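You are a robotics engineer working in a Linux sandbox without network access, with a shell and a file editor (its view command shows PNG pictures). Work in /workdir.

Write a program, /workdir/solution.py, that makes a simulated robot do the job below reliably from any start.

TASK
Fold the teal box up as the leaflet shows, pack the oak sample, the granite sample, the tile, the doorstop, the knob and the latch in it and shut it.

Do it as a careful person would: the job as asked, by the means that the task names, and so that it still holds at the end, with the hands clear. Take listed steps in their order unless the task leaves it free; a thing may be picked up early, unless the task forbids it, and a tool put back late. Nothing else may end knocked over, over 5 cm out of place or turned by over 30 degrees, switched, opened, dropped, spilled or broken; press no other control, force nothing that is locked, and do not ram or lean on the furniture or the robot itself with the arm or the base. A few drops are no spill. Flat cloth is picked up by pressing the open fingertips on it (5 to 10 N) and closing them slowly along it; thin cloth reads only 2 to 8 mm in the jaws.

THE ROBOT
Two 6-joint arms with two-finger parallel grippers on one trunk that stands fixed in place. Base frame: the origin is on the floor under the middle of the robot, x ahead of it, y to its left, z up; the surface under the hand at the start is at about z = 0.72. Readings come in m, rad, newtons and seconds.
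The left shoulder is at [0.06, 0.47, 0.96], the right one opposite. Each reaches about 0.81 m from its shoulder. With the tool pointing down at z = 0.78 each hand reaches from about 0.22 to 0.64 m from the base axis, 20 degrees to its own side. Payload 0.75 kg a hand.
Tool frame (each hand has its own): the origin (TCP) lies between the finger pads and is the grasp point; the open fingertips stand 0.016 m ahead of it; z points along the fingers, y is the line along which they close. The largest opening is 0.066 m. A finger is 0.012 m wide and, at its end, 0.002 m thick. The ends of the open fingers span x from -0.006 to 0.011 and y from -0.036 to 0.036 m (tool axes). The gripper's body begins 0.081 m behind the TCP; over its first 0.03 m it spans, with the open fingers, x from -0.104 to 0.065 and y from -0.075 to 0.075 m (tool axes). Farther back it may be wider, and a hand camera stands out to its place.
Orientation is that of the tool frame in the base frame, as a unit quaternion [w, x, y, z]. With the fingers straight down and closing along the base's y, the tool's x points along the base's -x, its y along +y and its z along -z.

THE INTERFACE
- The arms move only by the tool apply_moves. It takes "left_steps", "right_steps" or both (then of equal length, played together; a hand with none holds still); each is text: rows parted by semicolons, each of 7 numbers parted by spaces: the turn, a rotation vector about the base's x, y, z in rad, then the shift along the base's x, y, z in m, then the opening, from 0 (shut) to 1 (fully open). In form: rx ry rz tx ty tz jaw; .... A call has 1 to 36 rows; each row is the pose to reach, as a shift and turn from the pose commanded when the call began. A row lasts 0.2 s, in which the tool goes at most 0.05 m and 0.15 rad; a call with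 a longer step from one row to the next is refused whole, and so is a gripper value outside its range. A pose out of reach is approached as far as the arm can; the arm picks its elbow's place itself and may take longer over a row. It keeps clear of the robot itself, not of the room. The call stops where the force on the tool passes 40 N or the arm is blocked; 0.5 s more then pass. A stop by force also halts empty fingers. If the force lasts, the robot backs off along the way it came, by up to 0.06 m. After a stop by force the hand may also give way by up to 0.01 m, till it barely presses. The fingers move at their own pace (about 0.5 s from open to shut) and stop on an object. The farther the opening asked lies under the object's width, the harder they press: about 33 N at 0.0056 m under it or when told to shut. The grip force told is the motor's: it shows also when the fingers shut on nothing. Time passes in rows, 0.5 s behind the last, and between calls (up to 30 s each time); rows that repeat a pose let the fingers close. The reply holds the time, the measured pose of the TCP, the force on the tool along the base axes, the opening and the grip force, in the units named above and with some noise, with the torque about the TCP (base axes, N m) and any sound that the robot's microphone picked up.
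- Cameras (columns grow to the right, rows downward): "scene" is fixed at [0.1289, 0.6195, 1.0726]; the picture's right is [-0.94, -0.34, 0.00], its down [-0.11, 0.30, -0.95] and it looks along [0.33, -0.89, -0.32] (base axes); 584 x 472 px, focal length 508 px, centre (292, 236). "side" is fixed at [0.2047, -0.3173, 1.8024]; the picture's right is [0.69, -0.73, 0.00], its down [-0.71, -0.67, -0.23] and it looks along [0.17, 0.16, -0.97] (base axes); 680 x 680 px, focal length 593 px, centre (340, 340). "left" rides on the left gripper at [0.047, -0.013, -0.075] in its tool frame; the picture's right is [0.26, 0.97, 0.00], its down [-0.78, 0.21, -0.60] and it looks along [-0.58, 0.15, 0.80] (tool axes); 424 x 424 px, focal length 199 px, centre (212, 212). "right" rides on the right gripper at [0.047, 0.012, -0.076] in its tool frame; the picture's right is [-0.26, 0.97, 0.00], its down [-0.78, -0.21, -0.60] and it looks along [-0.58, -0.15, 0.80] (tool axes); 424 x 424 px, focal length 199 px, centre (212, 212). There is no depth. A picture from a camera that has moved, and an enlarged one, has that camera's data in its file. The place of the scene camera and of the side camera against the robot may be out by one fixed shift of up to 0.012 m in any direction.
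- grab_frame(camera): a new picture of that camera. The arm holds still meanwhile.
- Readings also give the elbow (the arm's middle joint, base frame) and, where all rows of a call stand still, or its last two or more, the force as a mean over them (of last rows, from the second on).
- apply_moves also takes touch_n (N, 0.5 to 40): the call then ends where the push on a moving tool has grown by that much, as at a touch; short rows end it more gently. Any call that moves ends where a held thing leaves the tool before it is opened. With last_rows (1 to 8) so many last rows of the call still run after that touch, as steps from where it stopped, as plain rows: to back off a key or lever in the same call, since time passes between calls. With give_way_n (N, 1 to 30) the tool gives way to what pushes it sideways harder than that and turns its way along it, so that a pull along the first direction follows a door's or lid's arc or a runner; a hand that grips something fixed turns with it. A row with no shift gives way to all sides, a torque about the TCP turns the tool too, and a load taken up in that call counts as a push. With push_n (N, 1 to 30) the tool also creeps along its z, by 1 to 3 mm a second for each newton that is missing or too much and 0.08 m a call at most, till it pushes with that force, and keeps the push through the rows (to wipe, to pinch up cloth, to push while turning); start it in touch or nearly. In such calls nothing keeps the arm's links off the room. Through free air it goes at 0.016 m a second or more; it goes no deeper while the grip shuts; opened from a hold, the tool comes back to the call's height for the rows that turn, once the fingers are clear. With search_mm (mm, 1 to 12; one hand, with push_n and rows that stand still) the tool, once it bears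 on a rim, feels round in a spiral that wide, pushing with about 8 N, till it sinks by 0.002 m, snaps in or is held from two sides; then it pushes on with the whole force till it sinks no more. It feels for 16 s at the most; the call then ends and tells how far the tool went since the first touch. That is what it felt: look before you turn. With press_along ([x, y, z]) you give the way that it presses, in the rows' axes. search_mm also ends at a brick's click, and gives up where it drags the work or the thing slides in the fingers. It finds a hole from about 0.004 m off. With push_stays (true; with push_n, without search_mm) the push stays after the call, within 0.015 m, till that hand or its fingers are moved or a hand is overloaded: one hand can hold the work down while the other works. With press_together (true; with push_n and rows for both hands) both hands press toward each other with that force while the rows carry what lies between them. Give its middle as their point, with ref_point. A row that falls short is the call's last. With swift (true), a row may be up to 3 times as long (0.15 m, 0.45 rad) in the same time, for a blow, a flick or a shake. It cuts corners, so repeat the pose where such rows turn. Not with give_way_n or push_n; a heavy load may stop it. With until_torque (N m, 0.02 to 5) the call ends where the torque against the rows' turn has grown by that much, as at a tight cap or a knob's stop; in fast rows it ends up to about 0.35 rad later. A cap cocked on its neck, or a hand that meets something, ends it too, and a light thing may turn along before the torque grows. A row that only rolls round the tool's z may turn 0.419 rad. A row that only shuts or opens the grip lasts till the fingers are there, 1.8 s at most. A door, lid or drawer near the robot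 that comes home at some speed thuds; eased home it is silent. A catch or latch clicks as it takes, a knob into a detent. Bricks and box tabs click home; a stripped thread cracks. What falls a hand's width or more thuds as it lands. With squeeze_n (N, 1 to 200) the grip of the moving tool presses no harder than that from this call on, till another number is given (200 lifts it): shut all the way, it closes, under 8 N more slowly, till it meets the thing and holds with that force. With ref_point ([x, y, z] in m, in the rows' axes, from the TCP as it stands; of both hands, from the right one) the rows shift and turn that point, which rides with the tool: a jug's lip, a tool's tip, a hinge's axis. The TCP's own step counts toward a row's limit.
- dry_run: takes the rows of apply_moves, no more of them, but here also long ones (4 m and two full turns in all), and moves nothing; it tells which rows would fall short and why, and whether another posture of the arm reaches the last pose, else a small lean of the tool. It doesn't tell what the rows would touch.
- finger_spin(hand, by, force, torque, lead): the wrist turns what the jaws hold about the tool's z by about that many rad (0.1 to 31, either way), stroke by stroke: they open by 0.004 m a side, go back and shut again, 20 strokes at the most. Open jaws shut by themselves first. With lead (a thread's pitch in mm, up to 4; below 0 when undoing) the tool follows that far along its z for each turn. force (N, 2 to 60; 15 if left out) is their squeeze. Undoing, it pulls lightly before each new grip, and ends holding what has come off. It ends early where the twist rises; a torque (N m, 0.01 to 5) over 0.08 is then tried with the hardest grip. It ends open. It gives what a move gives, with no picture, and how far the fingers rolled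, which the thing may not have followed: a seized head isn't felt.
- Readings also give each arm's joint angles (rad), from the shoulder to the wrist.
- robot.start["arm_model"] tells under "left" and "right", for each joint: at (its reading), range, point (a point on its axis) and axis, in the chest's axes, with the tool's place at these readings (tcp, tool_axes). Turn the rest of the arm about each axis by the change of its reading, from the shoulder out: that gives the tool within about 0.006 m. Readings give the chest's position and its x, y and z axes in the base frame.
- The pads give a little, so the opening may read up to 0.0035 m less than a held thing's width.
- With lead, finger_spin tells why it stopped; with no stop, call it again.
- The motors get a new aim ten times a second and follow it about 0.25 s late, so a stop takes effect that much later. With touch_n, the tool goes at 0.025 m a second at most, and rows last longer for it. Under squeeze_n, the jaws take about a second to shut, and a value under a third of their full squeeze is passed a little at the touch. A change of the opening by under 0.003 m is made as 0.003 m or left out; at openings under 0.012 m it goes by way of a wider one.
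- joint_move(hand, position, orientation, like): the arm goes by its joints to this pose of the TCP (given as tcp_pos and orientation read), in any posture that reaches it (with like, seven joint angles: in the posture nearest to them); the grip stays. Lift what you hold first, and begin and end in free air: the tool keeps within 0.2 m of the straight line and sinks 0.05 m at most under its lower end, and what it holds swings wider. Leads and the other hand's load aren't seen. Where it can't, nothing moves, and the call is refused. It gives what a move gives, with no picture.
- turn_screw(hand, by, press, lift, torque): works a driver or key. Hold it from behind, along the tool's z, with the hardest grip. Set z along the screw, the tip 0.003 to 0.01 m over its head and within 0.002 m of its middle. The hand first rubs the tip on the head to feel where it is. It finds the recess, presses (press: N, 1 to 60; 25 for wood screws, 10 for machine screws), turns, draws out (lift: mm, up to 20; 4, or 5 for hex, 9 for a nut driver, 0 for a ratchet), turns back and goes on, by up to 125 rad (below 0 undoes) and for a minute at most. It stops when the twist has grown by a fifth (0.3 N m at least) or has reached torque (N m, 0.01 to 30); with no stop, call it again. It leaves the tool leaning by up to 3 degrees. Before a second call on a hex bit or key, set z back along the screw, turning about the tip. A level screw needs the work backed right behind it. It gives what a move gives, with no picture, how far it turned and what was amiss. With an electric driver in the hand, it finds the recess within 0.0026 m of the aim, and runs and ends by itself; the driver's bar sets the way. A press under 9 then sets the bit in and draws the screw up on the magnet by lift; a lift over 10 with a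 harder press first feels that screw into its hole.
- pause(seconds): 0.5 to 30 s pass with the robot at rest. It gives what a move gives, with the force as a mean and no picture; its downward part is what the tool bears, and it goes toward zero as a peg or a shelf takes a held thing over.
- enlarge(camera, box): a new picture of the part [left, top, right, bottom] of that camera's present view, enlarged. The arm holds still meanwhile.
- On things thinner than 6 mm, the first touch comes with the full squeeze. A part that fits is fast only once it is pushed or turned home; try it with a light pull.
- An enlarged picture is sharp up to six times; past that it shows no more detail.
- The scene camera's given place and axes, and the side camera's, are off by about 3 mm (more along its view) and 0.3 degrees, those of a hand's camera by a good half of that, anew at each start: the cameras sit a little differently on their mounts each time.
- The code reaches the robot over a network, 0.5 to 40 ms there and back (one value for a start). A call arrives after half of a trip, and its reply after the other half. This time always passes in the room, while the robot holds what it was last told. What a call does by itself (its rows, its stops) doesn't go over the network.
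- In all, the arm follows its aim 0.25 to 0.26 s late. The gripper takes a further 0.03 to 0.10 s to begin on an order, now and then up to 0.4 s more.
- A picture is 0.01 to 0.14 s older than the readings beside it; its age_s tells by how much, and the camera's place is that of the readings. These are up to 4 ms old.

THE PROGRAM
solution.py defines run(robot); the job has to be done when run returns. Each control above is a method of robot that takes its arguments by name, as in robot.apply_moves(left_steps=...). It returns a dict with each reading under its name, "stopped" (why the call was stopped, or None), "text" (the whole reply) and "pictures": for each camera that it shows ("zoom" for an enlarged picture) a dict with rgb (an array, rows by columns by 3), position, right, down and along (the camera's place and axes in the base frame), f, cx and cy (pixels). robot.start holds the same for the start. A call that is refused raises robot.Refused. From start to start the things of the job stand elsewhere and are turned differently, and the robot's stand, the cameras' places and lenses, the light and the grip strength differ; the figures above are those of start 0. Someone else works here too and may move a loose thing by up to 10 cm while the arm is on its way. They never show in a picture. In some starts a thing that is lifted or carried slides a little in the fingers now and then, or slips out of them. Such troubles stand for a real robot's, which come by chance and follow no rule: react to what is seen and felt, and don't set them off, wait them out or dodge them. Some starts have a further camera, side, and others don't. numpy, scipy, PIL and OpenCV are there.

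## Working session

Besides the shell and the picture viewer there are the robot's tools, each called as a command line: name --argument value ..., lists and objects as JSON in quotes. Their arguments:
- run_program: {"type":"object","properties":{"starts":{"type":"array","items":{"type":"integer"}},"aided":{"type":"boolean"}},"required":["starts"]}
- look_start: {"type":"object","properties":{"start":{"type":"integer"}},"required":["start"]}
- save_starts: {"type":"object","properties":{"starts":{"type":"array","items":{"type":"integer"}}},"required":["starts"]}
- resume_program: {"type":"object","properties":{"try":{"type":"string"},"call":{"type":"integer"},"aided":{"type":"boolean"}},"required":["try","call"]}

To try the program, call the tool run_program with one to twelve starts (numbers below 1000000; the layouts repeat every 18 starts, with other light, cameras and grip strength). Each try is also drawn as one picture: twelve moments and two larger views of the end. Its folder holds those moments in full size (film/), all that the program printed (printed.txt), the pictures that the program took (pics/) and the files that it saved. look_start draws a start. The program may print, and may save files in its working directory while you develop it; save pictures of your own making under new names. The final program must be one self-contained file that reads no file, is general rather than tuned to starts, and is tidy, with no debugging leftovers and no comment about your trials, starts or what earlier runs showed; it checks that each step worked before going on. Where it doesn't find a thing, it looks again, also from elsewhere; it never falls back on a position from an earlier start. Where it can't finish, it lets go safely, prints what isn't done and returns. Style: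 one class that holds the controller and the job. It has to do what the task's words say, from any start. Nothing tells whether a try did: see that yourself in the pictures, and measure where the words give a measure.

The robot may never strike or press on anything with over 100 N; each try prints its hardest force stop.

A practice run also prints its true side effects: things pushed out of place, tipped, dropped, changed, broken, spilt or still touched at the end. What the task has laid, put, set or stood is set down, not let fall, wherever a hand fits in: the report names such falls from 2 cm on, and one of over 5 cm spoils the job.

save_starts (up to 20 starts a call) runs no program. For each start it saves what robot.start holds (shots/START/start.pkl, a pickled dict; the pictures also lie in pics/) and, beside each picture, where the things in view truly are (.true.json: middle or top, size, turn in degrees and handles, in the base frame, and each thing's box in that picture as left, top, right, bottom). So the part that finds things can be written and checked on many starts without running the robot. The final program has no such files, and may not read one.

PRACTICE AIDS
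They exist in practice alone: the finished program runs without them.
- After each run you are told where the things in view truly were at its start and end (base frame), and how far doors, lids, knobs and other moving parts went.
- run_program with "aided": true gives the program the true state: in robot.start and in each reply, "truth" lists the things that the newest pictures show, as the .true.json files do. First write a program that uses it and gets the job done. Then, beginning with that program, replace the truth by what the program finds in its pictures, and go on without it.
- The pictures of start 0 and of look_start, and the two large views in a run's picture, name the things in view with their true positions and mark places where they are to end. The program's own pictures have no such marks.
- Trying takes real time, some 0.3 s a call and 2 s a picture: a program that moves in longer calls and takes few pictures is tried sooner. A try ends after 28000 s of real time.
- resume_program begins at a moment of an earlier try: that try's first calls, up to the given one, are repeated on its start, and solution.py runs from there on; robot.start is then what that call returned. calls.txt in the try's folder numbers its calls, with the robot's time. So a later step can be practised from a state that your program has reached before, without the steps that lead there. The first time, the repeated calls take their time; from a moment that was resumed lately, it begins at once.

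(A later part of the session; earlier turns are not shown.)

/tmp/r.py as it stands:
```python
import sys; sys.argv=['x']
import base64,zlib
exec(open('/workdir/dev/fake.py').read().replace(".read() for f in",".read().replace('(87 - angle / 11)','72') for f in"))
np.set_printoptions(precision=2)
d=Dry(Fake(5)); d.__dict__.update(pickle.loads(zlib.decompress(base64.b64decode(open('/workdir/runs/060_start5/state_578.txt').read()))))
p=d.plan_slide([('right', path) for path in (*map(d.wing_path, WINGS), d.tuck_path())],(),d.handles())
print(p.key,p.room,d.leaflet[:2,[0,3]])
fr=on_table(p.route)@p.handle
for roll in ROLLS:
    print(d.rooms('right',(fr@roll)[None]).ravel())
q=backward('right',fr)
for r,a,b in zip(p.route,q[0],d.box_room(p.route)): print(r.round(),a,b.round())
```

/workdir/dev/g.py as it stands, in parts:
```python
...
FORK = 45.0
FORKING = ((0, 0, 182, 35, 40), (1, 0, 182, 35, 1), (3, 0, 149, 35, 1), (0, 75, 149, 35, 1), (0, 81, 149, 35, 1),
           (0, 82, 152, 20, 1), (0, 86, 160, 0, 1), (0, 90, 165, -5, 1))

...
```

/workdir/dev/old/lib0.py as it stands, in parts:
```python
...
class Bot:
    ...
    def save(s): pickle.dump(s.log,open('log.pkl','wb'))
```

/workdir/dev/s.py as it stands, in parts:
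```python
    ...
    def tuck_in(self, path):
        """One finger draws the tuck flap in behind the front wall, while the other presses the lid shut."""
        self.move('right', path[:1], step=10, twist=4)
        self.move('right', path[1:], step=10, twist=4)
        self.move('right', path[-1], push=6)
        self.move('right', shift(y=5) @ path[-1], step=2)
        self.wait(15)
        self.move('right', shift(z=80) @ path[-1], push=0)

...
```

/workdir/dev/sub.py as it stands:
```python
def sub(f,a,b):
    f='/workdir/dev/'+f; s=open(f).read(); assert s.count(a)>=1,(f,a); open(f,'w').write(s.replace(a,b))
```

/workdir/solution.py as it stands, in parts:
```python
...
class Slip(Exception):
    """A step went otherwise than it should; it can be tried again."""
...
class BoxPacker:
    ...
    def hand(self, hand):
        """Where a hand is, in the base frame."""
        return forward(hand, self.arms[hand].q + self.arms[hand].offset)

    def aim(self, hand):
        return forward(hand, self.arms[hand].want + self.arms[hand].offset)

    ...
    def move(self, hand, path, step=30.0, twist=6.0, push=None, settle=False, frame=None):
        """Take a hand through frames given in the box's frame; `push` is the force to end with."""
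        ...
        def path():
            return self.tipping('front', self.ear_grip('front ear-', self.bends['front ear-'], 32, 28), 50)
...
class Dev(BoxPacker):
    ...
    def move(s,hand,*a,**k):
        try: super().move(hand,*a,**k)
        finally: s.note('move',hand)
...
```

```bash
cd /workdir/dev && cat p.py dv.py r.py
```

```text
    # ------------------------------------------------------------ packing
    def thing_places(self):
        """Places of all the things, packed or not, in the base frame."""
        return {**self.things, **{name: self.from_box(spot) for name, spot in self.packed.items()}}

    def from_box(self, spots):
        spots = np.asarray(spots, float)
        return np.concatenate([apply(self.box, spots * (1, 1, 0))[..., :2], spots[..., 2:] + self.place[2]], -1)

    def note_place(self, name, place):
        """Keep a thing's place: in the box's frame if it lies packed, else in the base frame."""
        spot = vec(*apply(inverse(self.box), vec(*place[:2], TABLE))[:2], place[2] - self.place[2])
        self.things.pop(name, None)
        self.packed.pop(name, None)
        if self.locked and stowed(name, spot):
            self.packed[name] = spot
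        else:
            self.things[name] = place

    def lying(self, place):
        """Frame of a thing that lies on the table, or on the tray's floor."""
        return on_table(place) @ shift(z=CARD * self.in_tray(place))

    def obstacles(self, but):
        """Points along the edges of the box and round the tops of the other things."""
        points = [apply(self.box, rim_points(self.bends, 6))]
        for name, place in self.thing_places().items():
            if name != but:
                kind = KINDS[name]
                points += [apply(on_table(place), along_outline(kind.outline * size, 6, kind.height)) for size in (1, 0.4)]
        return np.concatenate(points)

    @staticmethod
    def hover(grips):
        """From where the hand's camera has in view what is to be gripped."""
        frames = grips @ shift(z=-HOVER / 2)
        frames[..., 2, 3] = grips[..., 2, 3] + HOVER
        return frames

    def usable(self, hand, grips, width, points):
        """Margins of grips that are come to from above."""
        rooms = self.room(hand, np.stack([shift(z=HOVER) @ grips, self.hover(grips), grips], 1), ROLLS[:1])
        for i in np.flatnonzero(rooms > 0):
            rooms[i] = min(rooms[i], 2 * hand_gap(grips[i], width, points) + 6)
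        return rooms

    def plan_move(self, name, goals, costs=0.0):
        """The best hand and grip to take a thing to one of these places, where it has to lie free."""
        kind, points = KINDS[name], self.obstacles(name)
        local = np.abs(apply(inverse(on_table(goals)), points)[..., :2])
        apart = np.linalg.norm(local, axis=-1) - kind.radius if kind.round else (local - kind.outline.max(0)).max(-1)
        free = apart.min(1) > 3
        goals, costs = goals[free], (costs - np.minimum(apart.min(1), 12))[free]
        best, plan = -np.inf, None
        for hand, roll, (about, width, skews) in itertools.product(HANDS, ROLLS, kind.grips) if len(goals) else ():
            grips = [shift(kind.hold, 0, 7.5 + lean / 20 if kind.domed else 11.5) @ turn('z', about) @ shift(-depth)
                     @ turn('y', lean) @ DOWN @ shift(z=6) @ roll for lean, depth in zip(LEANS, DEPTHS)]
            askew = shift(kind.hold) @ turn('z', skews) @ shift(-kind.hold)
            starts = self.lying(self.things[name]) @ askew
            takes = np.array([self.usable(hand, starts @ grip, min(width + 24, OPEN), points) for grip in grips])
            takes = np.where(takes > 4, np.minimum(takes, 16), -np.inf) - LEANS[:, None] / 3 \
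                - (not kind.round) * np.abs(skews) / 2 - 14 * (about % 180 > 0)
            if takes.max() + 16 - costs.min() <= best:
                continue
            puts = np.array([self.usable(hand, on_table(goals) @ shift(z=CARD) @ grip, width + 6, points) for grip in grips])
            puts = np.where(puts > 4, np.minimum(puts, 16), -np.inf) - costs
            tilts = np.abs(LEANS[:, None] - LEANS)
            scores = takes.max(1)[:, None] + puts.max(1) - np.where(tilts > 20, np.inf, tilts / 2)
            if scores.max() > best:
                best, (i, j) = scores.max(), np.unravel_index(scores.argmax(), scores.shape)
                k = takes[i].argmax()
                plan = SimpleNamespace(name=name, hand=hand, width=width, skew=skews[k], take=askew[k] @ grips[i],
                                       put=grips[j], goal=goals[puts[j].argmax()], score=best)
        return plan

    def plan_packing(self, name):
        """A move to one of the thing's own slots, or, where that keeps failing, to any free spot of the tray."""
        yaws = range(0, 360, 30) if KINDS[name].round else (90, -90)
        plan = self.plan_move(name, self.from_box([(x, y, yaw) for x, y in KINDS[name].slots for yaw in yaws]))
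        if plan is None and self.attempt > 1:
            spots = grid_of(range(-60, 61, 12), range(-72, 61, 12), (0, 90, 180, -90))
            plan = self.plan_move(name, self.from_box(spots[stowed(name, spots)]))
        return plan

    def plan_fetch(self, name, route=None):
        """A move to a free spot of the table, clear of a route of the box, where the left hand can take the thing upright."""
        spots = grid_of(range(280, 561, 40), range(80, 401, 40), range(0, 360, 45))
        far = np.linalg.norm(spots[:, :2] - SHOULDER['left'][:2], axis=1)
        good = (self.within_table(spots) > 45) & (far < 540) & (self.clearance(on_table(spots)[:, :3, 3]) > 80)
        if route is not None:
            good &= self.gaps_to(route, spots[:, :2]).min(0) > KINDS[name].radius + 25
        costs = far / 50 - np.minimum(self.within_table(spots), 140) / 10
        return self.plan_move(name, spots[good], costs[good]) if good.any() else None

    def clear_way(self, route):
        """Set aside the things that lie on a route of the box."""
        for name in sorted(self.things, key=lambda name: -self.things[name][1]):
            if self.gaps_to(route, self.things[name][None, :2]).min() < KINDS[name].radius + 9:
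                if plan := self.plan_fetch(name, route):
                    self.move_thing(plan)

    def move_thing(self, plan):
        """Look at a thing from just over it, take it, and set it down at the plan's goal."""
        name, hand, arm = plan.name, plan.hand, self.arms[plan.hand]
        self.park(HANDS[hand == 'left'])
        self.handling = True
        up, planned = shift(z=HOVER), self.things[name]
        take = self.lying(planned) @ plan.take
        self.approach(hand, [self.hover(take), take], OPEN, BASE, ROLLS[:1])
        place = self.spot(hand, name)
        if np.abs((place - planned) * (1, 1, 0.7)).max() > 12:
            raise Slip('the %s lies elsewhere now' % name)
        take, put = self.lying(place) @ plan.take, self.lying(plan.goal) @ plan.put
        arm.jaw = min(plan.width + 22 + abs(plan.skew) / 2, OPEN)
        self.move(hand, shift(z=30) @ take, settle=True, frame=BASE)
        if KINDS[name].domed:  # only its foot can be held, with the fingertips on the table
            self.move(hand, shift(z=7) @ take, step=15, settle=True, frame=BASE)
            self.move(hand, take, push=4, frame=BASE)
        else:
            self.move(hand, take, step=15, settle=True, frame=BASE)
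        self.grip(hand, 12, plan.width + 3, squeeze=KINDS[name].squeeze)
        try:
            self.move(hand, up @ take, step=7, push=0, frame=BASE)
            self.carry(hand, put)
            if self.in_tray(plan.goal):
                self.check_box(hand, KINDS[name].radius)
            self.move(hand, shift(z=25) @ put, step=15, settle=True, frame=BASE)
            self.move(hand, put, step=8, push=3, frame=BASE)
            if arm.width < 10:
                raise Slip('the %s has slipped out' % name)
        except Slip:
            if arm.width > 10:
                self.put_back(hand, take)
            raise
        self.jaws(hand, arm.width + 9)
        self.note_place(name, plan.goal)
        self.move(hand, up @ put, step=20, push=0, frame=BASE)
        self.handling = False

    def carry(self, hand, grip):
        self.travel(hand, self.choose_posture(hand, np.array([shift(z=HOVER) @ grip, grip]), ROLLS[:1])[1])

    def put_back(self, hand, take):
        self.rise(hand, HOVER)
        self.carry(hand, take)
        self.move(hand, take, step=12, push=3, frame=BASE)

    def pack(self):
        """Pack one thing; where none can be, bring the tray or a thing to where it can."""
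        def best(planner):
            return max(filter(None, map(planner, self.things)), key=lambda plan: plan.score, default=None)

        slots = [facing(shift(x, y, CARD) @ turn('z', 90), 70, 8) @ turn('z', 90) for x in (-48, 48) for y in (-54, 50)]
        plan = best(self.plan_packing)
        if plan is None or plan.score < 32:
            self.make_room([('left', [shift(z=HOVER) @ slot, slot]) for slot in slots], clearing=plan is None)
            plan = best(self.plan_packing) or best(self.plan_fetch)
        if plan is None:  # the box may stand in the way
            self.make_room([], clearing=False, berth=60.0)
            plan = best(self.plan_packing) or best(self.plan_fetch)
        if plan is None:
            raise Slip('no hand can take the ' + ' or the '.join(self.things))
        self.move_thing(plan)


import pickle,base64,zlib,time,traceback,builtins
np.set_printoptions(precision=1, suppress=True, linewidth=200)
TN={'front wall':'front','wall top':'rim','inner wall':'inner','back wall':'back','lid':'lid','lid flap':'tuck'}
for a_,m_ in(('left','+'),('right','-')): TN.update({a_+' side':'side'+m_,a_+' front ear':'front ear'+m_,a_+' back ear':'back ear'+m_,a_+' lid wing':'wing'+m_})
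def short(n): return n.replace('front e','fe').replace('back e','be').replace('ar','').replace('side','s').replace('wing','w')
def S(a,k=0): return ' '.join(('%.'+str(k)+'f')%x for x in np.ravel(a)).replace('-0 ','0 ')
FULL=open('full.txt','w')
def log(*a): builtins.print(*a,file=FULL,flush=True)
STEPS=open('steps.txt','w')
def step(*a): builtins.print(*a,file=STEPS,flush=True); log(*a)
def print(*a): builtins.print(NOW[0],*a); step(*a)
NOW=[0]
class Counting:
    def __init__(s,r,n): s.r=r; s.n=n; s.start=r.start; s.Refused=r.Refused
    def __getattr__(s,k):
        def f(**kw):
            out=getattr(s.r,k)(**kw); s.n+=1; return out
        return f
class Dev(BoxPacker):
    tb=None; rec=[]; stop_at=None; line=''
    def read(s,r):
        super().read(r)
        if s.tb is None: s.tb={}; s.shown={}; s.tbox=None; s.tt={}
        for t in r.get('truth',[]) or []:
            t['t']=r.get('t')
            if 'now' in t: s.tb[TN[t['name'][9:]]]=t['now']
            elif t['name']=='teal box': s.tbox=t
            elif t['name'] in KINDS: s.tt[t['name']]=t
        for l in r.get('text','').split('\n'):
            if l.startswith('heard'): log('   !',l[:100]); s.line+=' <'+l[7:30]+'>'
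        if r.get('stopped'): log('   STOP',r['stopped'])
        if 'out of reach' in r.get('text',''): log('   REACH',[l[:200] for l in r['text'].split('\n') if 'reach' in l],{h:S(a.q,2)+' want '+S(a.want,2) for h,a in s.arms.items()})
        s.t=r.get('t',0); s.F={h:r.get(h+'_force',(0,0,0)) for h in HANDS}
        return r
    def tplace(s): t=s.tbox; return vec(t['centre'][0]*1e3,t['centre'][1]*1e3,t['yaw']%360-180) if t else s.place
    def tthing(s,n): t=s.tt[n]; return vec(t['centre'][0]*1e3,t['centre'][1]*1e3,t.get('yaw',0))
    def changed(s):
        ch={short(n):v for n,v in s.tb.items() if abs(v-s.shown.get(n,0))>1.5}; s.shown.update({n:v for n,v in s.tb.items() if short(n) in ch})
        out=' '.join('%s %.0f'%x for x in ch.items())
        for n in s.packed:
            if n in s.tt and s.tt[n].get('t')==s.tbox.get('t'):
                p=apply(inverse(on_table(s.tplace())),vec(*s.tthing(n)[:2],0))[:2]
                if np.linalg.norm(p-s.shown.get(n,0))>3: s.shown[n]=p; out+=' %s(%s)'%(n[:4],S(p))
        return out
    def wrong(s,k=4): return ' '.join('%s %.0f/%.0f'%(short(n),s.bends[n],v) for n,v in s.tb.items() if abs(v-s.bends[n])>k)
    def note(s,text,hand):
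        a=s.arms[hand]; B=inverse(s.box); e=(B@s.hand(hand)-B@s.aim(hand))[:3,3]; d=B[:3,:3]@np.r_[(s.tplace()-s.place)[:2],0]
        log(f"    {s.robot.n} {hand[0]} {text} w{a.width:.1f} e[{S(e)}] F[{S(B[:3,:3]@s.F[hand])}] box[{S([d[0],d[1],s.tplace()[2]-s.place[2],s.tbox['tilt'] if s.tbox else 0])}]",s.changed())
    def move(s,hand,*a,**k):
        try: super().move(hand,*a,**k)
        finally: s.note('move',hand)
    def jaws(s,hand,width,*a,**k):
        if k.get('squeeze',99)<7: w=super().jaws(hand,width,*a,**k); s.note('jaws %d soft'%width,hand); return w
        w=super().jaws(hand,width,*a,**k); s.note('jaws %d'%width,hand)
        if width==0: s.line+=' w%.1f'%w
        return w
    def wait(s,t): super().wait(t); s.note('wait','right')
    def view(s,hand,part=None):
        v=super().view(hand,part); s.rec.append(dict(n=s.robot.n,hand=hand,q=v.q,zoom=part is not None,state=s.state(),tb=dict(s.tb),tplace=s.tplace(),tt={n:s.tthing(n) for n in s.tt},by=traceback.extract_stack()[-2].name)); return v
    def glance(s,hand):
        p=s.place.copy()
        try: super().glance(hand)
        finally: log('   %d glance by[%s] err[%s]'%(s.robot.n,S(s.place-p,1),S(s.place-s.tplace(),1)),s.wrong(2.5))
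    def spot(s,hand,name):
        p=s.things[name].copy(); r=super().spot(hand,name)
        e=r-s.tthing(name) if name in s.tt else r*0; e[2]=(e[2]+90)%180-90
        log('   %d spot %s by[%s] err[%s]'%(s.robot.n,name,S(r-p,1),S(e,1))); s.line+=' %s:%s[%s]'%(name[:4],hand[0],S(e[:2 if KINDS[name].round else 3])); return r
    def survey(s,expected=None):
        p=s.place.copy(); MATCH.clear(); s.rec.append(dict(survey=expected,state=s.state()))
        try: super().survey(expected)
        finally:
            e=s.place-s.tplace(); log('   %d survey at[%s] by[%s] err[%s] agree[%s]'%(s.robot.n,S(s.place),S(s.place-p),S(e,1),S(MATCH,2)),s.wrong(2.5))
            if np.abs(e).max()>3 or s.wrong(7) or len(MATCH)>2: s.line+=' (%d err[%s] %s a[%s])'%(s.robot.n,S(e),s.wrong(7),S(MATCH,2))
    def slide(s,p):
        super().slide(p); s.line+=' >[%s]'%S(s.place)
    def look_for_things(s,*a):
        try: return super().look_for_things(*a)
        finally:
            out=[]
            for n,p in s.thing_places().items():
                e=p-s.tthing(n) if n in s.tt else p*0; e[2]=(e[2]+90)%180-90; out.append('%s[%s]'%(n[:4],S(e[:2 if KINDS[n].round else 3])))
            s.line+=' things '+' '.join(out)
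    def get_ready(s):
        if STATE:
            s.__dict__.update(pickle.loads(zlib.decompress(base64.b64decode(STATE)))); s.robot.n=s.calls; s.rec=[]; return
        super().get_ready()
        step(s.robot.n,'ready [%s] err[%s] leaflet[%s]'%(S(s.place),S(s.place-s.tplace(),1),S(s.leaflet[:2,3])),s.line)
    def perform(s,action,args,bends):
        s.calls=NOW[0]=s.robot.n; s.line=''; before=dict(s.tb or s.bends); est=dict(s.bends)
        keep={k:v for k,v in s.__dict__.items() if k not in('robot','rec')}
        open('state_%d.txt'%s.calls,'wb').write(base64.b64encode(zlib.compress(pickle.dumps(keep))))
        name=action.__name__+' '+','.join(map(short,args))
        if s.stop_at and action.__name__ in s.stop_at: raise SystemExit
        log('==',s.calls,name)
        try: super().perform(action,args,bends)
        finally:
            now=s.tb or s.bends
            step(s.calls,name+s.line,'|',' '.join('%s %.0f'%(short(n),v) for n,v in now.items() if abs(v-before.get(n,0))>3))
MATCH=[]; match0=match
def match(*a):
    r=match0(*a); MATCH.append(r.agreement); return r
def run(robot):
    b=Dev(Counting(robot,0)); b.stop_at=STOP
    try: b.work()
    except SystemExit: pass
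    finally:
        pickle.dump(dict(rec=b.rec,fingers={h:getattr(a,'fingers',None) for h,a in b.arms.items()}),open('log.pkl','wb'))
        print('END calls',b.robot.n,'t %.0f cpu %.0f'%(b.t,time.process_time()),{n[:4]:S(apply(inverse(on_table(b.tplace())),vec(*b.tthing(n)[:2],b.tt[n]['centre'][2]*1e3))) for n in b.tt if n in b.packed},' '.join('%s %.0f'%(short(n),b.tb.get(n,0)) for n in('front','back','lid','tuck','wing+','wing-')))


def run(robot):
    BoxPacker(robot).work()
```

```bash
cd /workdir/dev && ./fl 065 "782 sw" "zzzz" 200 | tail -22; for r in 060 064_start2; do echo $r; ./fl $r "swing_lid" "zzz" 170 | tail -14; done; cat ../runs/065*/calls.txt | sed -n '768,776p' | cut -c1-200; ls ../runs/065*/ ../runs/065*/film
```

```text
785 glance by[-2.3 0.5 0.0] err[-6.9 6.5 0.7] fe- 82/90 rim 81/94 inner 98/86 back 39/47 s+ 93/89 w- 85/89 fe+ 82/90 lid 49/42 w+ 84/89 tuck 78/75
788 r move w26.0 e[0 0 0] F[4 5 -4] box[5 -8 -1 0] back 47 lid 42
789 r jaws 0 w2.0 e[-1 -1 0] F[2 2 1] box[4 -8 -1 0] 
790 r move w2.0 e[-1 -1 0] F[1 1 1] box[4 -8 -1 0] 
791 r move w2.0 e[-1 1 -1] F[4 5 0] box[-5 -22 3 0]  tile(48 43)
792 r move w2.0 e[0 0 0] F[-1 1 5] box[4 -2 3 0] 
793 r jaws 22 w22.0 e[0 -2 -2] F[1 1 1] box[4 -2 3 0] 
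794 r move w22.0 e[0 -1 2] F[0 0 -4] box[4 -2 3 0] 
799 survey at[358 -95 19] by[-2 5 3] err[-5.5 5.8 -0.0] agree[0.94 0.94] fe- 82/90 rim 81/94 inner 98/86 back 39/47 w- 85/89 fe+ 82/90 lid 49/42 w+ 84/89 tuck 78/75
807 glance by[0.2 -0.0 0.0] err[-5.3 5.8 0.0] fe- 82/90 rim 81/94 inner 98/86 back 39/47 w- 85/89 fe+ 82/90 lid 49/42 w+ 84/89 tuck 78/75
809 r move w0.0 e[-1 0 -0] F[-4 -2 2] box[20 23 -1 0] s- 90 back 70 lid 68 latc(-1 -13)
810 r move w45.0 e[-2 -2 -2] F[-5 -3 0] box[20 23 -1 0] 
811 r move w45.2 e[-3 2 -1] F[-5 -5 1] box[20 23 -1 0] lid 71 tuck 80
812 r move w45.0 e[1 -2 1] F[-4 -3 1] box[21 -2 1 0] lid 90 tuck 89 oak (-50 41)
813 r move w45.0 e[-1 -1 -5] F[-2 -2 2] box[21 -2 1 0] lid 93 tuck 87
814 r move w45.0 e[-1 -6 -6] F[-4 -5 4] box[21 -2 1 0] 
815 r wait w44.7 e[-1 -7 -5] F[-1 -4 5] box[21 -1 1 0] 
816 r move w45.0 e[-2 0 -0] F[0 0 -2] box[21 -1 1 0] 
822 survey at[376 -83 20] by[17 12 1] err[-3.4 6.0 0.3] agree[0.94 0.99] fe- 82/90 rim 81/94 inner 98/86 back 85/88 w- 85/89 fe+ 82/90 w+ 83/88 tuck 50/86
782 swing_lid  w2.0 >[360 -100 16] (799 err[-6 6 -0] fe- 82/90 rim 81/94 inner 98/86 back 39/47 fe+ 82/90 a[0.94 0.94]) things knob[-4 4] oak [-5 4 2] tile[-5 5 1] door[-5 5] gran[-4 2 0] latc[-4 4 -1
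The box is folded, packed and shut.
END calls 824 t 1615 cpu 50 {'oak ': '-50 40 12', 'gran': '-48 -59 12', 'tile': '48 44 12', 'door': '51 -61 14', 'knob': '55 -13 14', 'latc': '-1 -11 13'} front 89 back 88 lid 94 tuck 86 w+ 88 w- 89
060
639 r move w21.9 e[2 0 1] F[0 2 -3] box[-4 4 1 0] 
644 survey at[337 -75 26] by[-3 5 2] err[1.5 3.1 0.6] agree[0.99 0.99] fe+ 82/90 fe- 81/90 be+ 94/90
647 glance by[0.0 -0.0 0.0] err[1.5 3.1 0.6] fe+ 82/90 fe- 81/90 be+ 94/90
649 r move w0.0 e[0 -1 -0] F[-4 -3 2] box[-2 -1 -1 0] lid 65
650 r move w45.1 e[-1 -1 -1] F[-5 -3 0] box[-2 -1 -1 0] 
651 r move w45.4 e[-1 0 -1] F[-6 -6 1] box[-2 -1 -1 0] lid 66
652 r move w45.4 e[1 -1 1] F[-3 -4 2] box[-3 -2 0 0] lid 89 tuck 91
653 r move w45.1 e[0 -1 -5] F[1 0 3] box[-3 -2 0 0] lid 91
654 r wait w45.1 e[-1 0 -6] F[-1 -1 2] box[-3 -2 0 0] tuck 89
655 r move w45.1 e[-2 0 1] F[2 0 -1] box[-3 -2 0 0] 
659 survey at[336 -79 26] by[0 -4 0] err[1.5 -1.1 -0.1] agree[0.99 0.89] fe+ 81/90 fe- 81/90 be- 93/90 be+ 94/91 w+ 81/88 tuck 55/89
627 swing_lid  w1.9 >[340 -80 24] (644 err[2 3 1] fe+ 82/90 fe- 81/90 a[0.99 0.99]) (659 err[1 -1 -0] fe+ 81/90 fe- 81/90 tuck 55/89 a[0.99 0.89]) | back 90 lid 92 tuck 8
The box is folded, packed and shut.
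END calls 661 t 1300 cpu 91 {'oak ': '-51 50 12', 'gran': '-50 -46 12', 'tile': '49 47 12', 'door': '51 -60 14', 'knob': '49 -12 14', 'latc': '1 -6 13'}
064_start2
== 721 swing_lid 
729 glance by[-0.0 0.1 0.0] err[0.3 3.5 -0.3] fe- 81/90 fe+ 81/90 w- 107/90
731 r move w0.0 e[1 -3 -3] F[-3 -4 1] box[0 -4 0 0] lid 66
732 r move w44.7 e[2 -2 -3] F[-5 -4 0] box[0 -4 0 0] 
733 r move w44.7 e[2 -1 -3] F[-5 -6 -0] box[0 -4 0 0] 
734 r move w44.7 e[2 0 -1] F[-2 -3 3] box[0 -5 0 0] lid 90 tuck 90
735 r move w44.5 e[2 0 -4] F[1 0 4] box[0 -5 0 0] 
736 r move w44.7 e[2 -5 -4] F[-3 -6 6] box[0 -5 0 0] 
737 r wait w44.9 e[2 -4 -5] F[-3 -4 8] box[0 -4 0 0] 
738 r move w44.7 e[0 0 -2] F[1 0 -4] box[0 -4 0 0] tuck 88
743 survey at[413 -192 1] by[0 0 0] err[0.2 3.0 -0.1] agree[1.00 0.60] fe- 82/90 fe+ 82/90 back 83/88 lid 96/91 w+ 121/89 tuck 52/88
721 swing_lid  things tile[0 0 1] door[2 1] knob[1 1] gran[2 2 0] oak [1 3 -0] latc[2 -1 -1] (743 err[0 3 -0] fe- 82/90 fe+ 82/90 w+ 121/89 tuck 52/88 a[1.00 0.60]) | bac
The box is folded, packed and shut.
END calls 745 t 1467 cpu 115 {'oak ': '51 43 12', 'gran': '-51 40 12', 'tile': '-51 -56 12', 'door': '50 -64 14', 'knob': '49 -17 14', 'latc': '-2 -6 13'} front 90 back 8
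768 1488.0 s apply_moves
769 1489.3 s apply_moves
770 1490.7 s apply_moves
771 1493.0 s apply_moves
772 1497.2 s apply_moves
773 1498.3 s apply_moves
774 1499.5 s apply_moves
775 1500.8 s apply_moves
776 1502.0 s apply_moves
../runs/065_start10/:
calls.txt
film
film.png
full.txt
log.pkl
pics
printed.txt
solution.py
state_577.txt
state_597.txt
state_619.txt
state_664.txt
state_695.txt
state_711.txt
state_726.txt
state_742.txt
state_782.txt
steps.txt

../runs/065_start10/film:
00_0s.png
01_47s.png
02_102s.png
03_156s.png
04_233s.png
05_375s.png
06_536s.png
07_820s.png
08_959s.png
09_1125s.png
10_1396s.png
11_1615s.png
```

```bash
cd /workdir/dev && python3 - <<'E'
from sub import sub
sub('g.py',"""FORKING = ((0, 0, 182, 35, 40), (1, 0, 182, 35, 1), (3, 0, 149, 35, 1), (0, 75, 149, 35, 1), (0, 81, 149, 35, 1),
           (0, 82, 152, 20, 1),""","""FORKING = ((0, 0, 182, 35, 40), (1, 0, 182, 35, 1), (3, 0, 146, 35, 1), (0, 75, 144, 35, 1), (0, 81, 144, 35, 1),
           (0, 82, 150, 20, 1),""")
sub('s.py',"""        self.move('right', path[:1], step=10, twist=4)
        self.move('right', path[1:], step=10, twist=4)
""","""        for part in (path[:1], path[1:-2], path[-2], path[-1]):
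            self.move('right', part, step=10, twist=4)
            if (self.hand('right') - self.aim('right'))[2, 3] > 12:
                raise Slip('a flap of the lid has caught on a wall')
""")
E
./mk final && cd .. && python3 -c "import solution" && wc solution.py; cd dev; (timeout 550 ./dry 2>&1 | tail -20)
```

```text
 1943 11906 98758 solution.py
```

run_program --starts '[43]'

```text
start 43: the program ran to its end; ended at 1436 s after 724 calls; force stops 0; side effects: sb box lid is still touched; sb latch does not stay where it was left; sb box does not stay where it was left; sb tile does not stay where it was left; sb oak does not stay where it was left; picture: runs/066_start43/film.png
truly, at the start (base frame, m): teal box middle [0.371, -0.232, 0.721], turned -157.0 degrees; oak sample middle [0.396, 0.09, 0.729], turned 101.0 degrees; teal box inside top [0.372, -0.233, 0.723], turned -157.0 degrees; granite sample middle [0.505, 0.188, 0.729], turned -92.0 degrees; tile middle [0.527, 0.022, 0.729], turned -156.0 degrees; doorstop middle [0.277, 0.03, 0.731], turned -13.0 degrees; knob middle [0.6, -0.05, 0.731], turned -174.0 degrees; latch middle [0.285, 0.139, 0.73], turned -127.0 degrees; teal box front wall middle [0.322, -0.115, 0.721], turned to -0.0 degrees (shut 90.0, open 0.0); teal box right side middle [0.26, -0.279, 0.721], turned to 0.0 degrees (shut 90.0, open 0.0); teal box left side middle [0.483, -0.184, 0.721], turned to 0.0 degrees (shut 90.0, open 0.0); teal box wall top middle [0.311, -0.09, 0.721], turned to -0.0 degrees (shut 90.0, open 0.0); teal box back wall middle [0.421, -0.348, 0.721], turned to -0.0 degrees (shut 90.0, open 0.0); teal box right front ear middle [0.21, -0.162, 0.721], turned to -0.0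 degrees (shut 90.0, open 0.0); teal box inner wall middle [0.3, -0.065, 0.721], turned to 0.0 degrees (shut 90.0, open 0.0); teal box left front ear middle [0.432, -0.067, 0.721], turned to -0.0 degrees (shut 90.0, open 0.0)
truly, at the end (base frame, m): teal box middle [0.309, -0.363, 0.791], turned 160.0 degrees; oak sample middle [0.279, -0.294, 0.759], turned -108.0 degrees; teal box inside top [0.309, -0.364, 0.793], turned 160.0 degrees; granite sample middle [0.371, -0.327, 0.756], turned -108.0 degrees; tile middle [0.265, -0.337, 0.798], turned -108.0 degrees; doorstop middle [0.325, -0.35, 0.792], turned -2.0 degrees; knob middle [0.366, -0.361, 0.787], turned -141.0 degrees; latch middle [0.319, -0.312, 0.762], turned -106.0 degrees; teal box lid middle [0.306, -0.393, 0.991], turned to 27.8 degrees (shut 90.0, open 0.0); teal box lid flap middle [0.332, -0.332, 1.07], turned to 73.8 degrees (shut 90.0, open 0.0); teal box left lid wing middle [0.403, -0.409, 0.981], turned to 77.1 degrees (shut 90.0, open 0.0); teal box right lid wing middle [0.225, -0.345, 0.988], turned to 88.7 degrees (shut 90.0, open 0.0); teal box back wall middle [0.286, -0.437, 0.882], turned to 50.5 degrees (shut 90.0, open 0.0); teal box left back ear middle [0.358, -0.441, 0.87], turned to 95.1 degrees (shut 90.0, open 0.0); teal box right back ear middle [0.227, -0.394, 0.875], turned to 94.5 degrees (shut 90.0, open 0.0); teal box left side middle [0.406, -0.381, 0.806], turned to 88.7 degrees (shut 90.0, open 0.0)
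truly, parts that move: teal box front wall turns from 90 (shut) to 0 (open) degrees: -0 at the start, -2.3 to 90.7 on the way, 89.5 at the end; teal box right side turns from 90 (shut) to 0 (open) degrees: 0 at the start, -0.1 to 137.6 on the way, 88.7 at the end; teal box left side turns from 90 (shut) to 0 (open) degrees: 0 at the start, -0.2 to 139.2 on the way, 88.7 at the end; teal box wall top turns from 90 (shut) to 0 (open) degrees: -0 at the start, -0.2 to 98.8 on the way, 80.7 at the end; teal box back wall turns from 90 (shut) to 0 (open) degrees: -0 at the start, -0.7 to 90.8 on the way, 50.5 at the end; teal box right front ear turns from 90 (shut) to 0 (open) degrees: -0 at the start, -4.6 to 158.3 on the way, 89.9 at the end; teal box inner wall turns from 90 (shut) to 0 (open) degrees: 0 at the start, 0 to 109 on the way, 98.4 at the end; teal box left front ear turns from 90 (shut) to 0 (open) degrees: -0 at the start, -7.6 to 159.8 on the way, 89.6 at the end
roll in did not work: stopped in row 1 (left hand): the held thing left the tool; the commanded pose is now the measured one
swing lid did not work: a flap of the lid has caught on a wall
Not done (the box is not to be made out): the box is not shut; not packed: nothing.
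```

View /workdir/runs/066_start43/film.png

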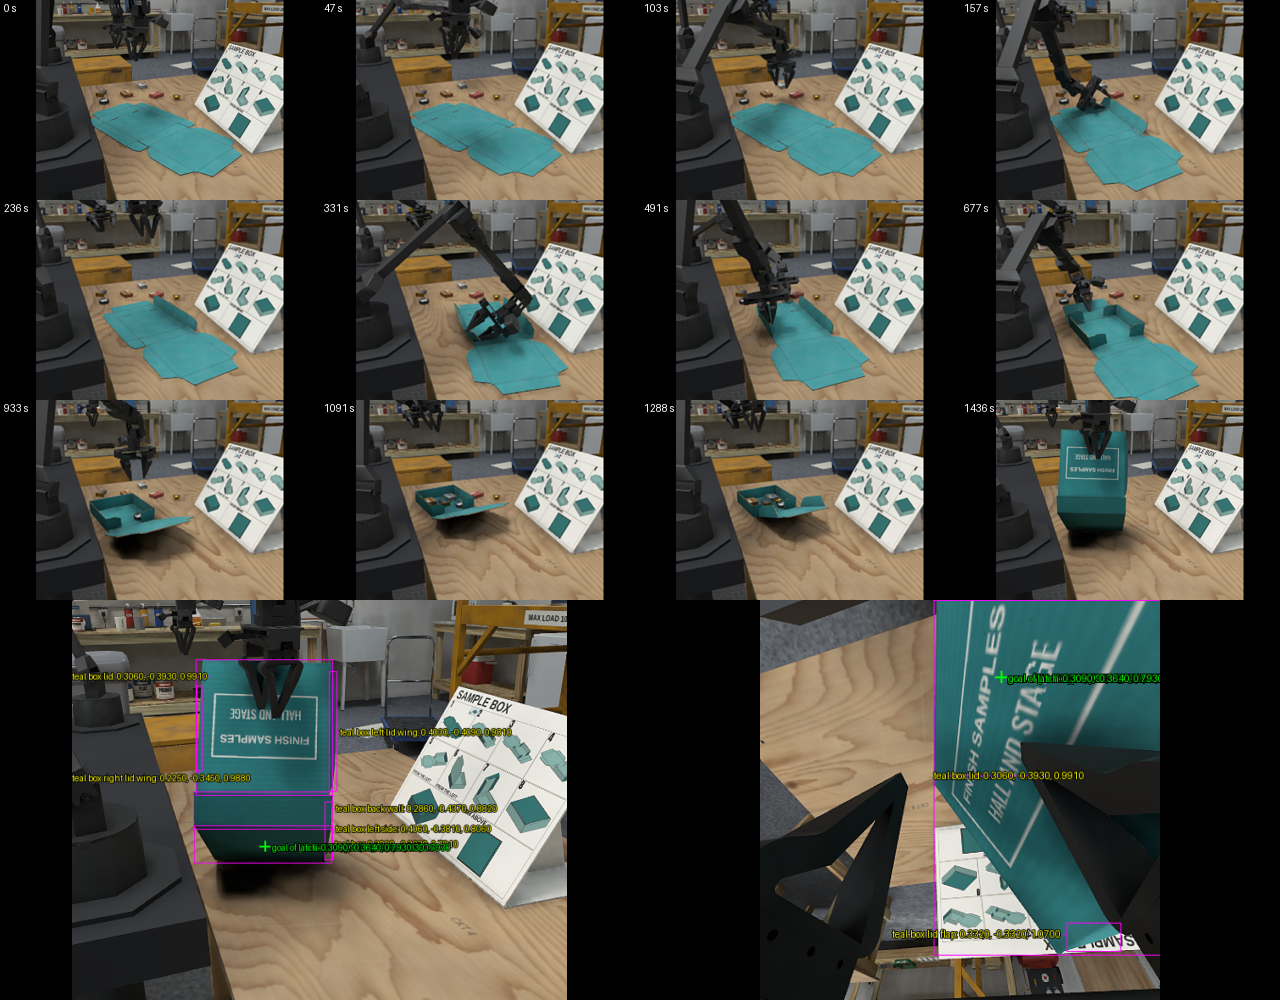

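```bash
cd /workdir/runs/066_start43; tail -40 calls.txt | tr '\n' ';'; ls pics | tail -24 | grep png | tr '\n' ' '
```

```text
685 1349.2 s apply_moves;686 1350.2 s apply_moves;687 1350.9 s apply_moves;688 1353.4 s apply_moves;689 1354.2 s apply_moves;690 1355.1 s apply_moves;691 1356.2 s apply_moves;692 1357.8 s apply_moves;693 1358.7 s apply_moves;694 1361.7 s apply_moves;695 1361.7 s grab_frame;696 1361.7 s enlarge;697 1366.8 s apply_moves;698 1367.7 s apply_moves;699 1367.7 s grab_frame;700 1368.7 s apply_moves;701 1368.7 s grab_frame;702 1373.0 s apply_moves;703 1375.0 s apply_moves;704 1375.0 s grab_frame;705 1382.8 s apply_moves;706 1384.1 s apply_moves;707 1385.5 s apply_moves;708 1387.8 s apply_moves;709 1388.9 s apply_moves;710 1389.7 s apply_moves;711 1393.4 s apply_moves;712 1395.2 s apply_moves;713 1395.2 s grab_frame;714 1395.2 s enlarge;715 1408.1 s apply_moves;716 1409.5 s apply_moves;717 1409.5 s grab_frame;718 1409.5 s grab_frame;719 1419.9 s apply_moves;720 1421.4 s apply_moves;721 1421.5 s grab_frame;722 1421.5 s grab_frame;723 1433.9 s apply_moves;724 1436.4 s apply_moves;735_right.png 750_right.png 751_zoom.png 754_right.png 756_right.png 759_right.png 768_right.png 769_zoom.png 772_right.png 773_left.png 776_right.png 777_left.png 
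```

```bash
cd /workdir/runs/066_start43/pics; python3 -c "
from PIL import Image
fs=['759_right','768_right','769_zoom','773_left','777_left','776_right']
im=Image.new('RGB',(424*3,848))
for i,f in enumerate(fs): im.paste(Image.open(f+'.png').resize((424,424)),(i%3*424,i//3*424))
im.save('/tmp/a.png')"
```

```text
(no output)
```

View /tmp/a.png

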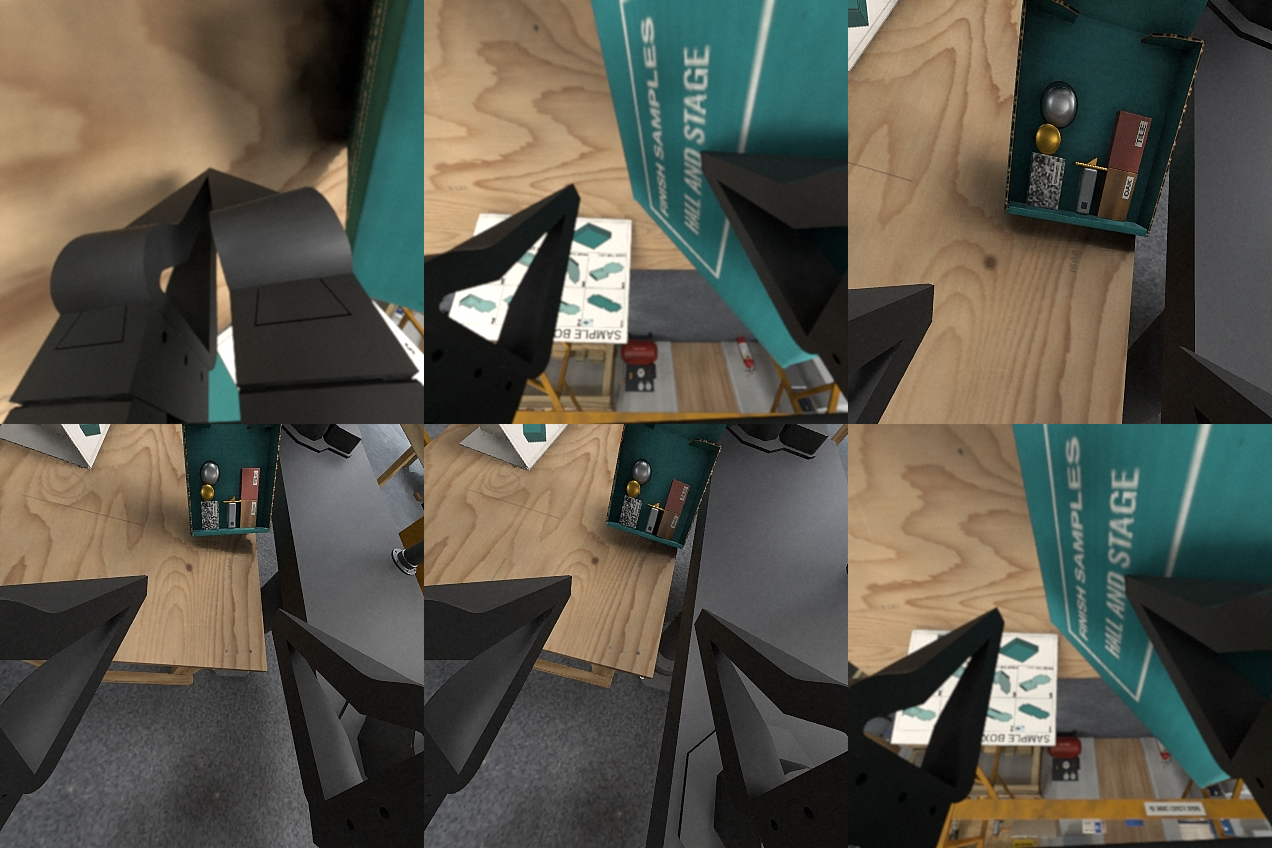

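```bash
cd /workdir/dev && ./mk dev
```

```text
(no output)
```

run_program --starts '[43]' --aided true

```text
start 43: the program ran to its end; ended at 1441 s after 748 calls; force stops 0; side effects: none; picture: runs/067_start43/film.png
truly, at the start (base frame, m): teal box middle [0.371, -0.232, 0.721], turned -157.0 degrees; oak sample middle [0.396, 0.09, 0.729], turned 101.0 degrees; teal box inside top [0.372, -0.233, 0.723], turned -157.0 degrees; granite sample middle [0.505, 0.188, 0.729], turned -92.0 degrees; tile middle [0.527, 0.022, 0.729], turned -156.0 degrees; doorstop middle [0.277, 0.03, 0.731], turned -13.0 degrees; knob middle [0.6, -0.05, 0.731], turned -174.0 degrees; latch middle [0.285, 0.139, 0.73], turned -127.0 degrees; teal box front wall middle [0.322, -0.115, 0.721], turned to -0.0 degrees (shut 90.0, open 0.0); teal box right side middle [0.26, -0.279, 0.721], turned to 0.0 degrees (shut 90.0, open 0.0); teal box left side middle [0.483, -0.184, 0.721], turned to 0.0 degrees (shut 90.0, open 0.0); teal box wall top middle [0.311, -0.09, 0.721], turned to -0.0 degrees (shut 90.0, open 0.0); teal box back wall middle [0.421, -0.348, 0.721], turned to -0.0 degrees (shut 90.0, open 0.0); teal box right front ear middle [0.21, -0.162, 0.721], turned to -0.0 degrees (shut 90.0, open 0.0); teal box inner wall middle [0.3, -0.065, 0.721], turned to 0.0 degrees (shut 90.0, open 0.0); teal box left front ear middle [0.432, -0.067, 0.721], turned to -0.0 degrees (shut 90.0, open 0.0)
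truly, at the end (base frame, m): teal box middle [0.35, -0.079, 0.721], turned -154.0 degrees; oak sample middle [0.372, -0.02, 0.732], turned -64.0 degrees; teal box inside top [0.35, -0.081, 0.723], turned -154.0 degrees; granite sample middle [0.281, -0.062, 0.732], turned -64.0 degrees; tile middle [0.326, -0.147, 0.732], turned 116.0 degrees; doorstop middle [0.418, -0.11, 0.734], turned 33.0 degrees; knob middle [0.405, -0.067, 0.734], turned 112.0 degrees; latch middle [0.346, -0.081, 0.733], turned -64.0 degrees; teal box right back ear middle [0.33, -0.198, 0.746], turned to 90.2 degrees (shut 90.0, open 0.0); teal box back wall middle [0.395, -0.171, 0.746], turned to 87.5 degrees (shut 90.0, open 0.0); teal box right lid wing middle [0.268, -0.123, 0.751], turned to 89.2 degrees (shut 90.0, open 0.0); teal box right side middle [0.263, -0.122, 0.746], turned to 89.5 degrees (shut 90.0, open 0.0); teal box lid middle [0.353, -0.085, 0.77], turned to 92.5 degrees (shut 90.0, open 0.0); teal box left back ear middle [0.455, -0.137, 0.746], turned to 90.2 degrees (shut 90.0, open 0.0)
truly, parts that move: teal box front wall turns from 90 (shut) to 0 (open) degrees: -0 at the start, -0.8 to 90.6 on the way, 89.5 at the end; teal box right side turns from 90 (shut) to 0 (open) degrees: 0 at the start, -0.1 to 137.2 on the way, 89.5 at the end; teal box left side turns from 90 (shut) to 0 (open) degrees: 0 at the start, 0 to 138.6 on the way, 88.8 at the end; teal box wall top turns from 90 (shut) to 0 (open) degrees: -0 at the start, -0.2 to 99.4 on the way, 80.3 at the end; teal box back wall turns from 90 (shut) to 0 (open) degrees: -0 at the start, -0.4 to 87.5 on the way, 87.5 at the end; teal box right front ear turns from 90 (shut) to 0 (open) degrees: -0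 at the start, -3.7 to 157.9 on the way, 89.6 at the end; teal box inner wall turns from 90 (shut) to 0 (open) degrees: 0 at the start, 0 to 109.4 on the way, 98.7 at the end; teal box left front ear turns from 90 (shut) to 0 (open) degrees: -0 at the start, -6.4 to 158.3 on the way, 89.6 at the end
704 The box is folded, packed and shut.
704 END calls 748 t 1441 cpu 99 {'oak ': '46 43 12', 'gran': '-55 46 12', 'tile': '-51 -51 12', 'door': '48 -58 14', 'knob': '55 -13 14', 'latc': '-4 0 13'} front 90 back 88 lid 92 tuck 87 w+ 89 w- 89
```

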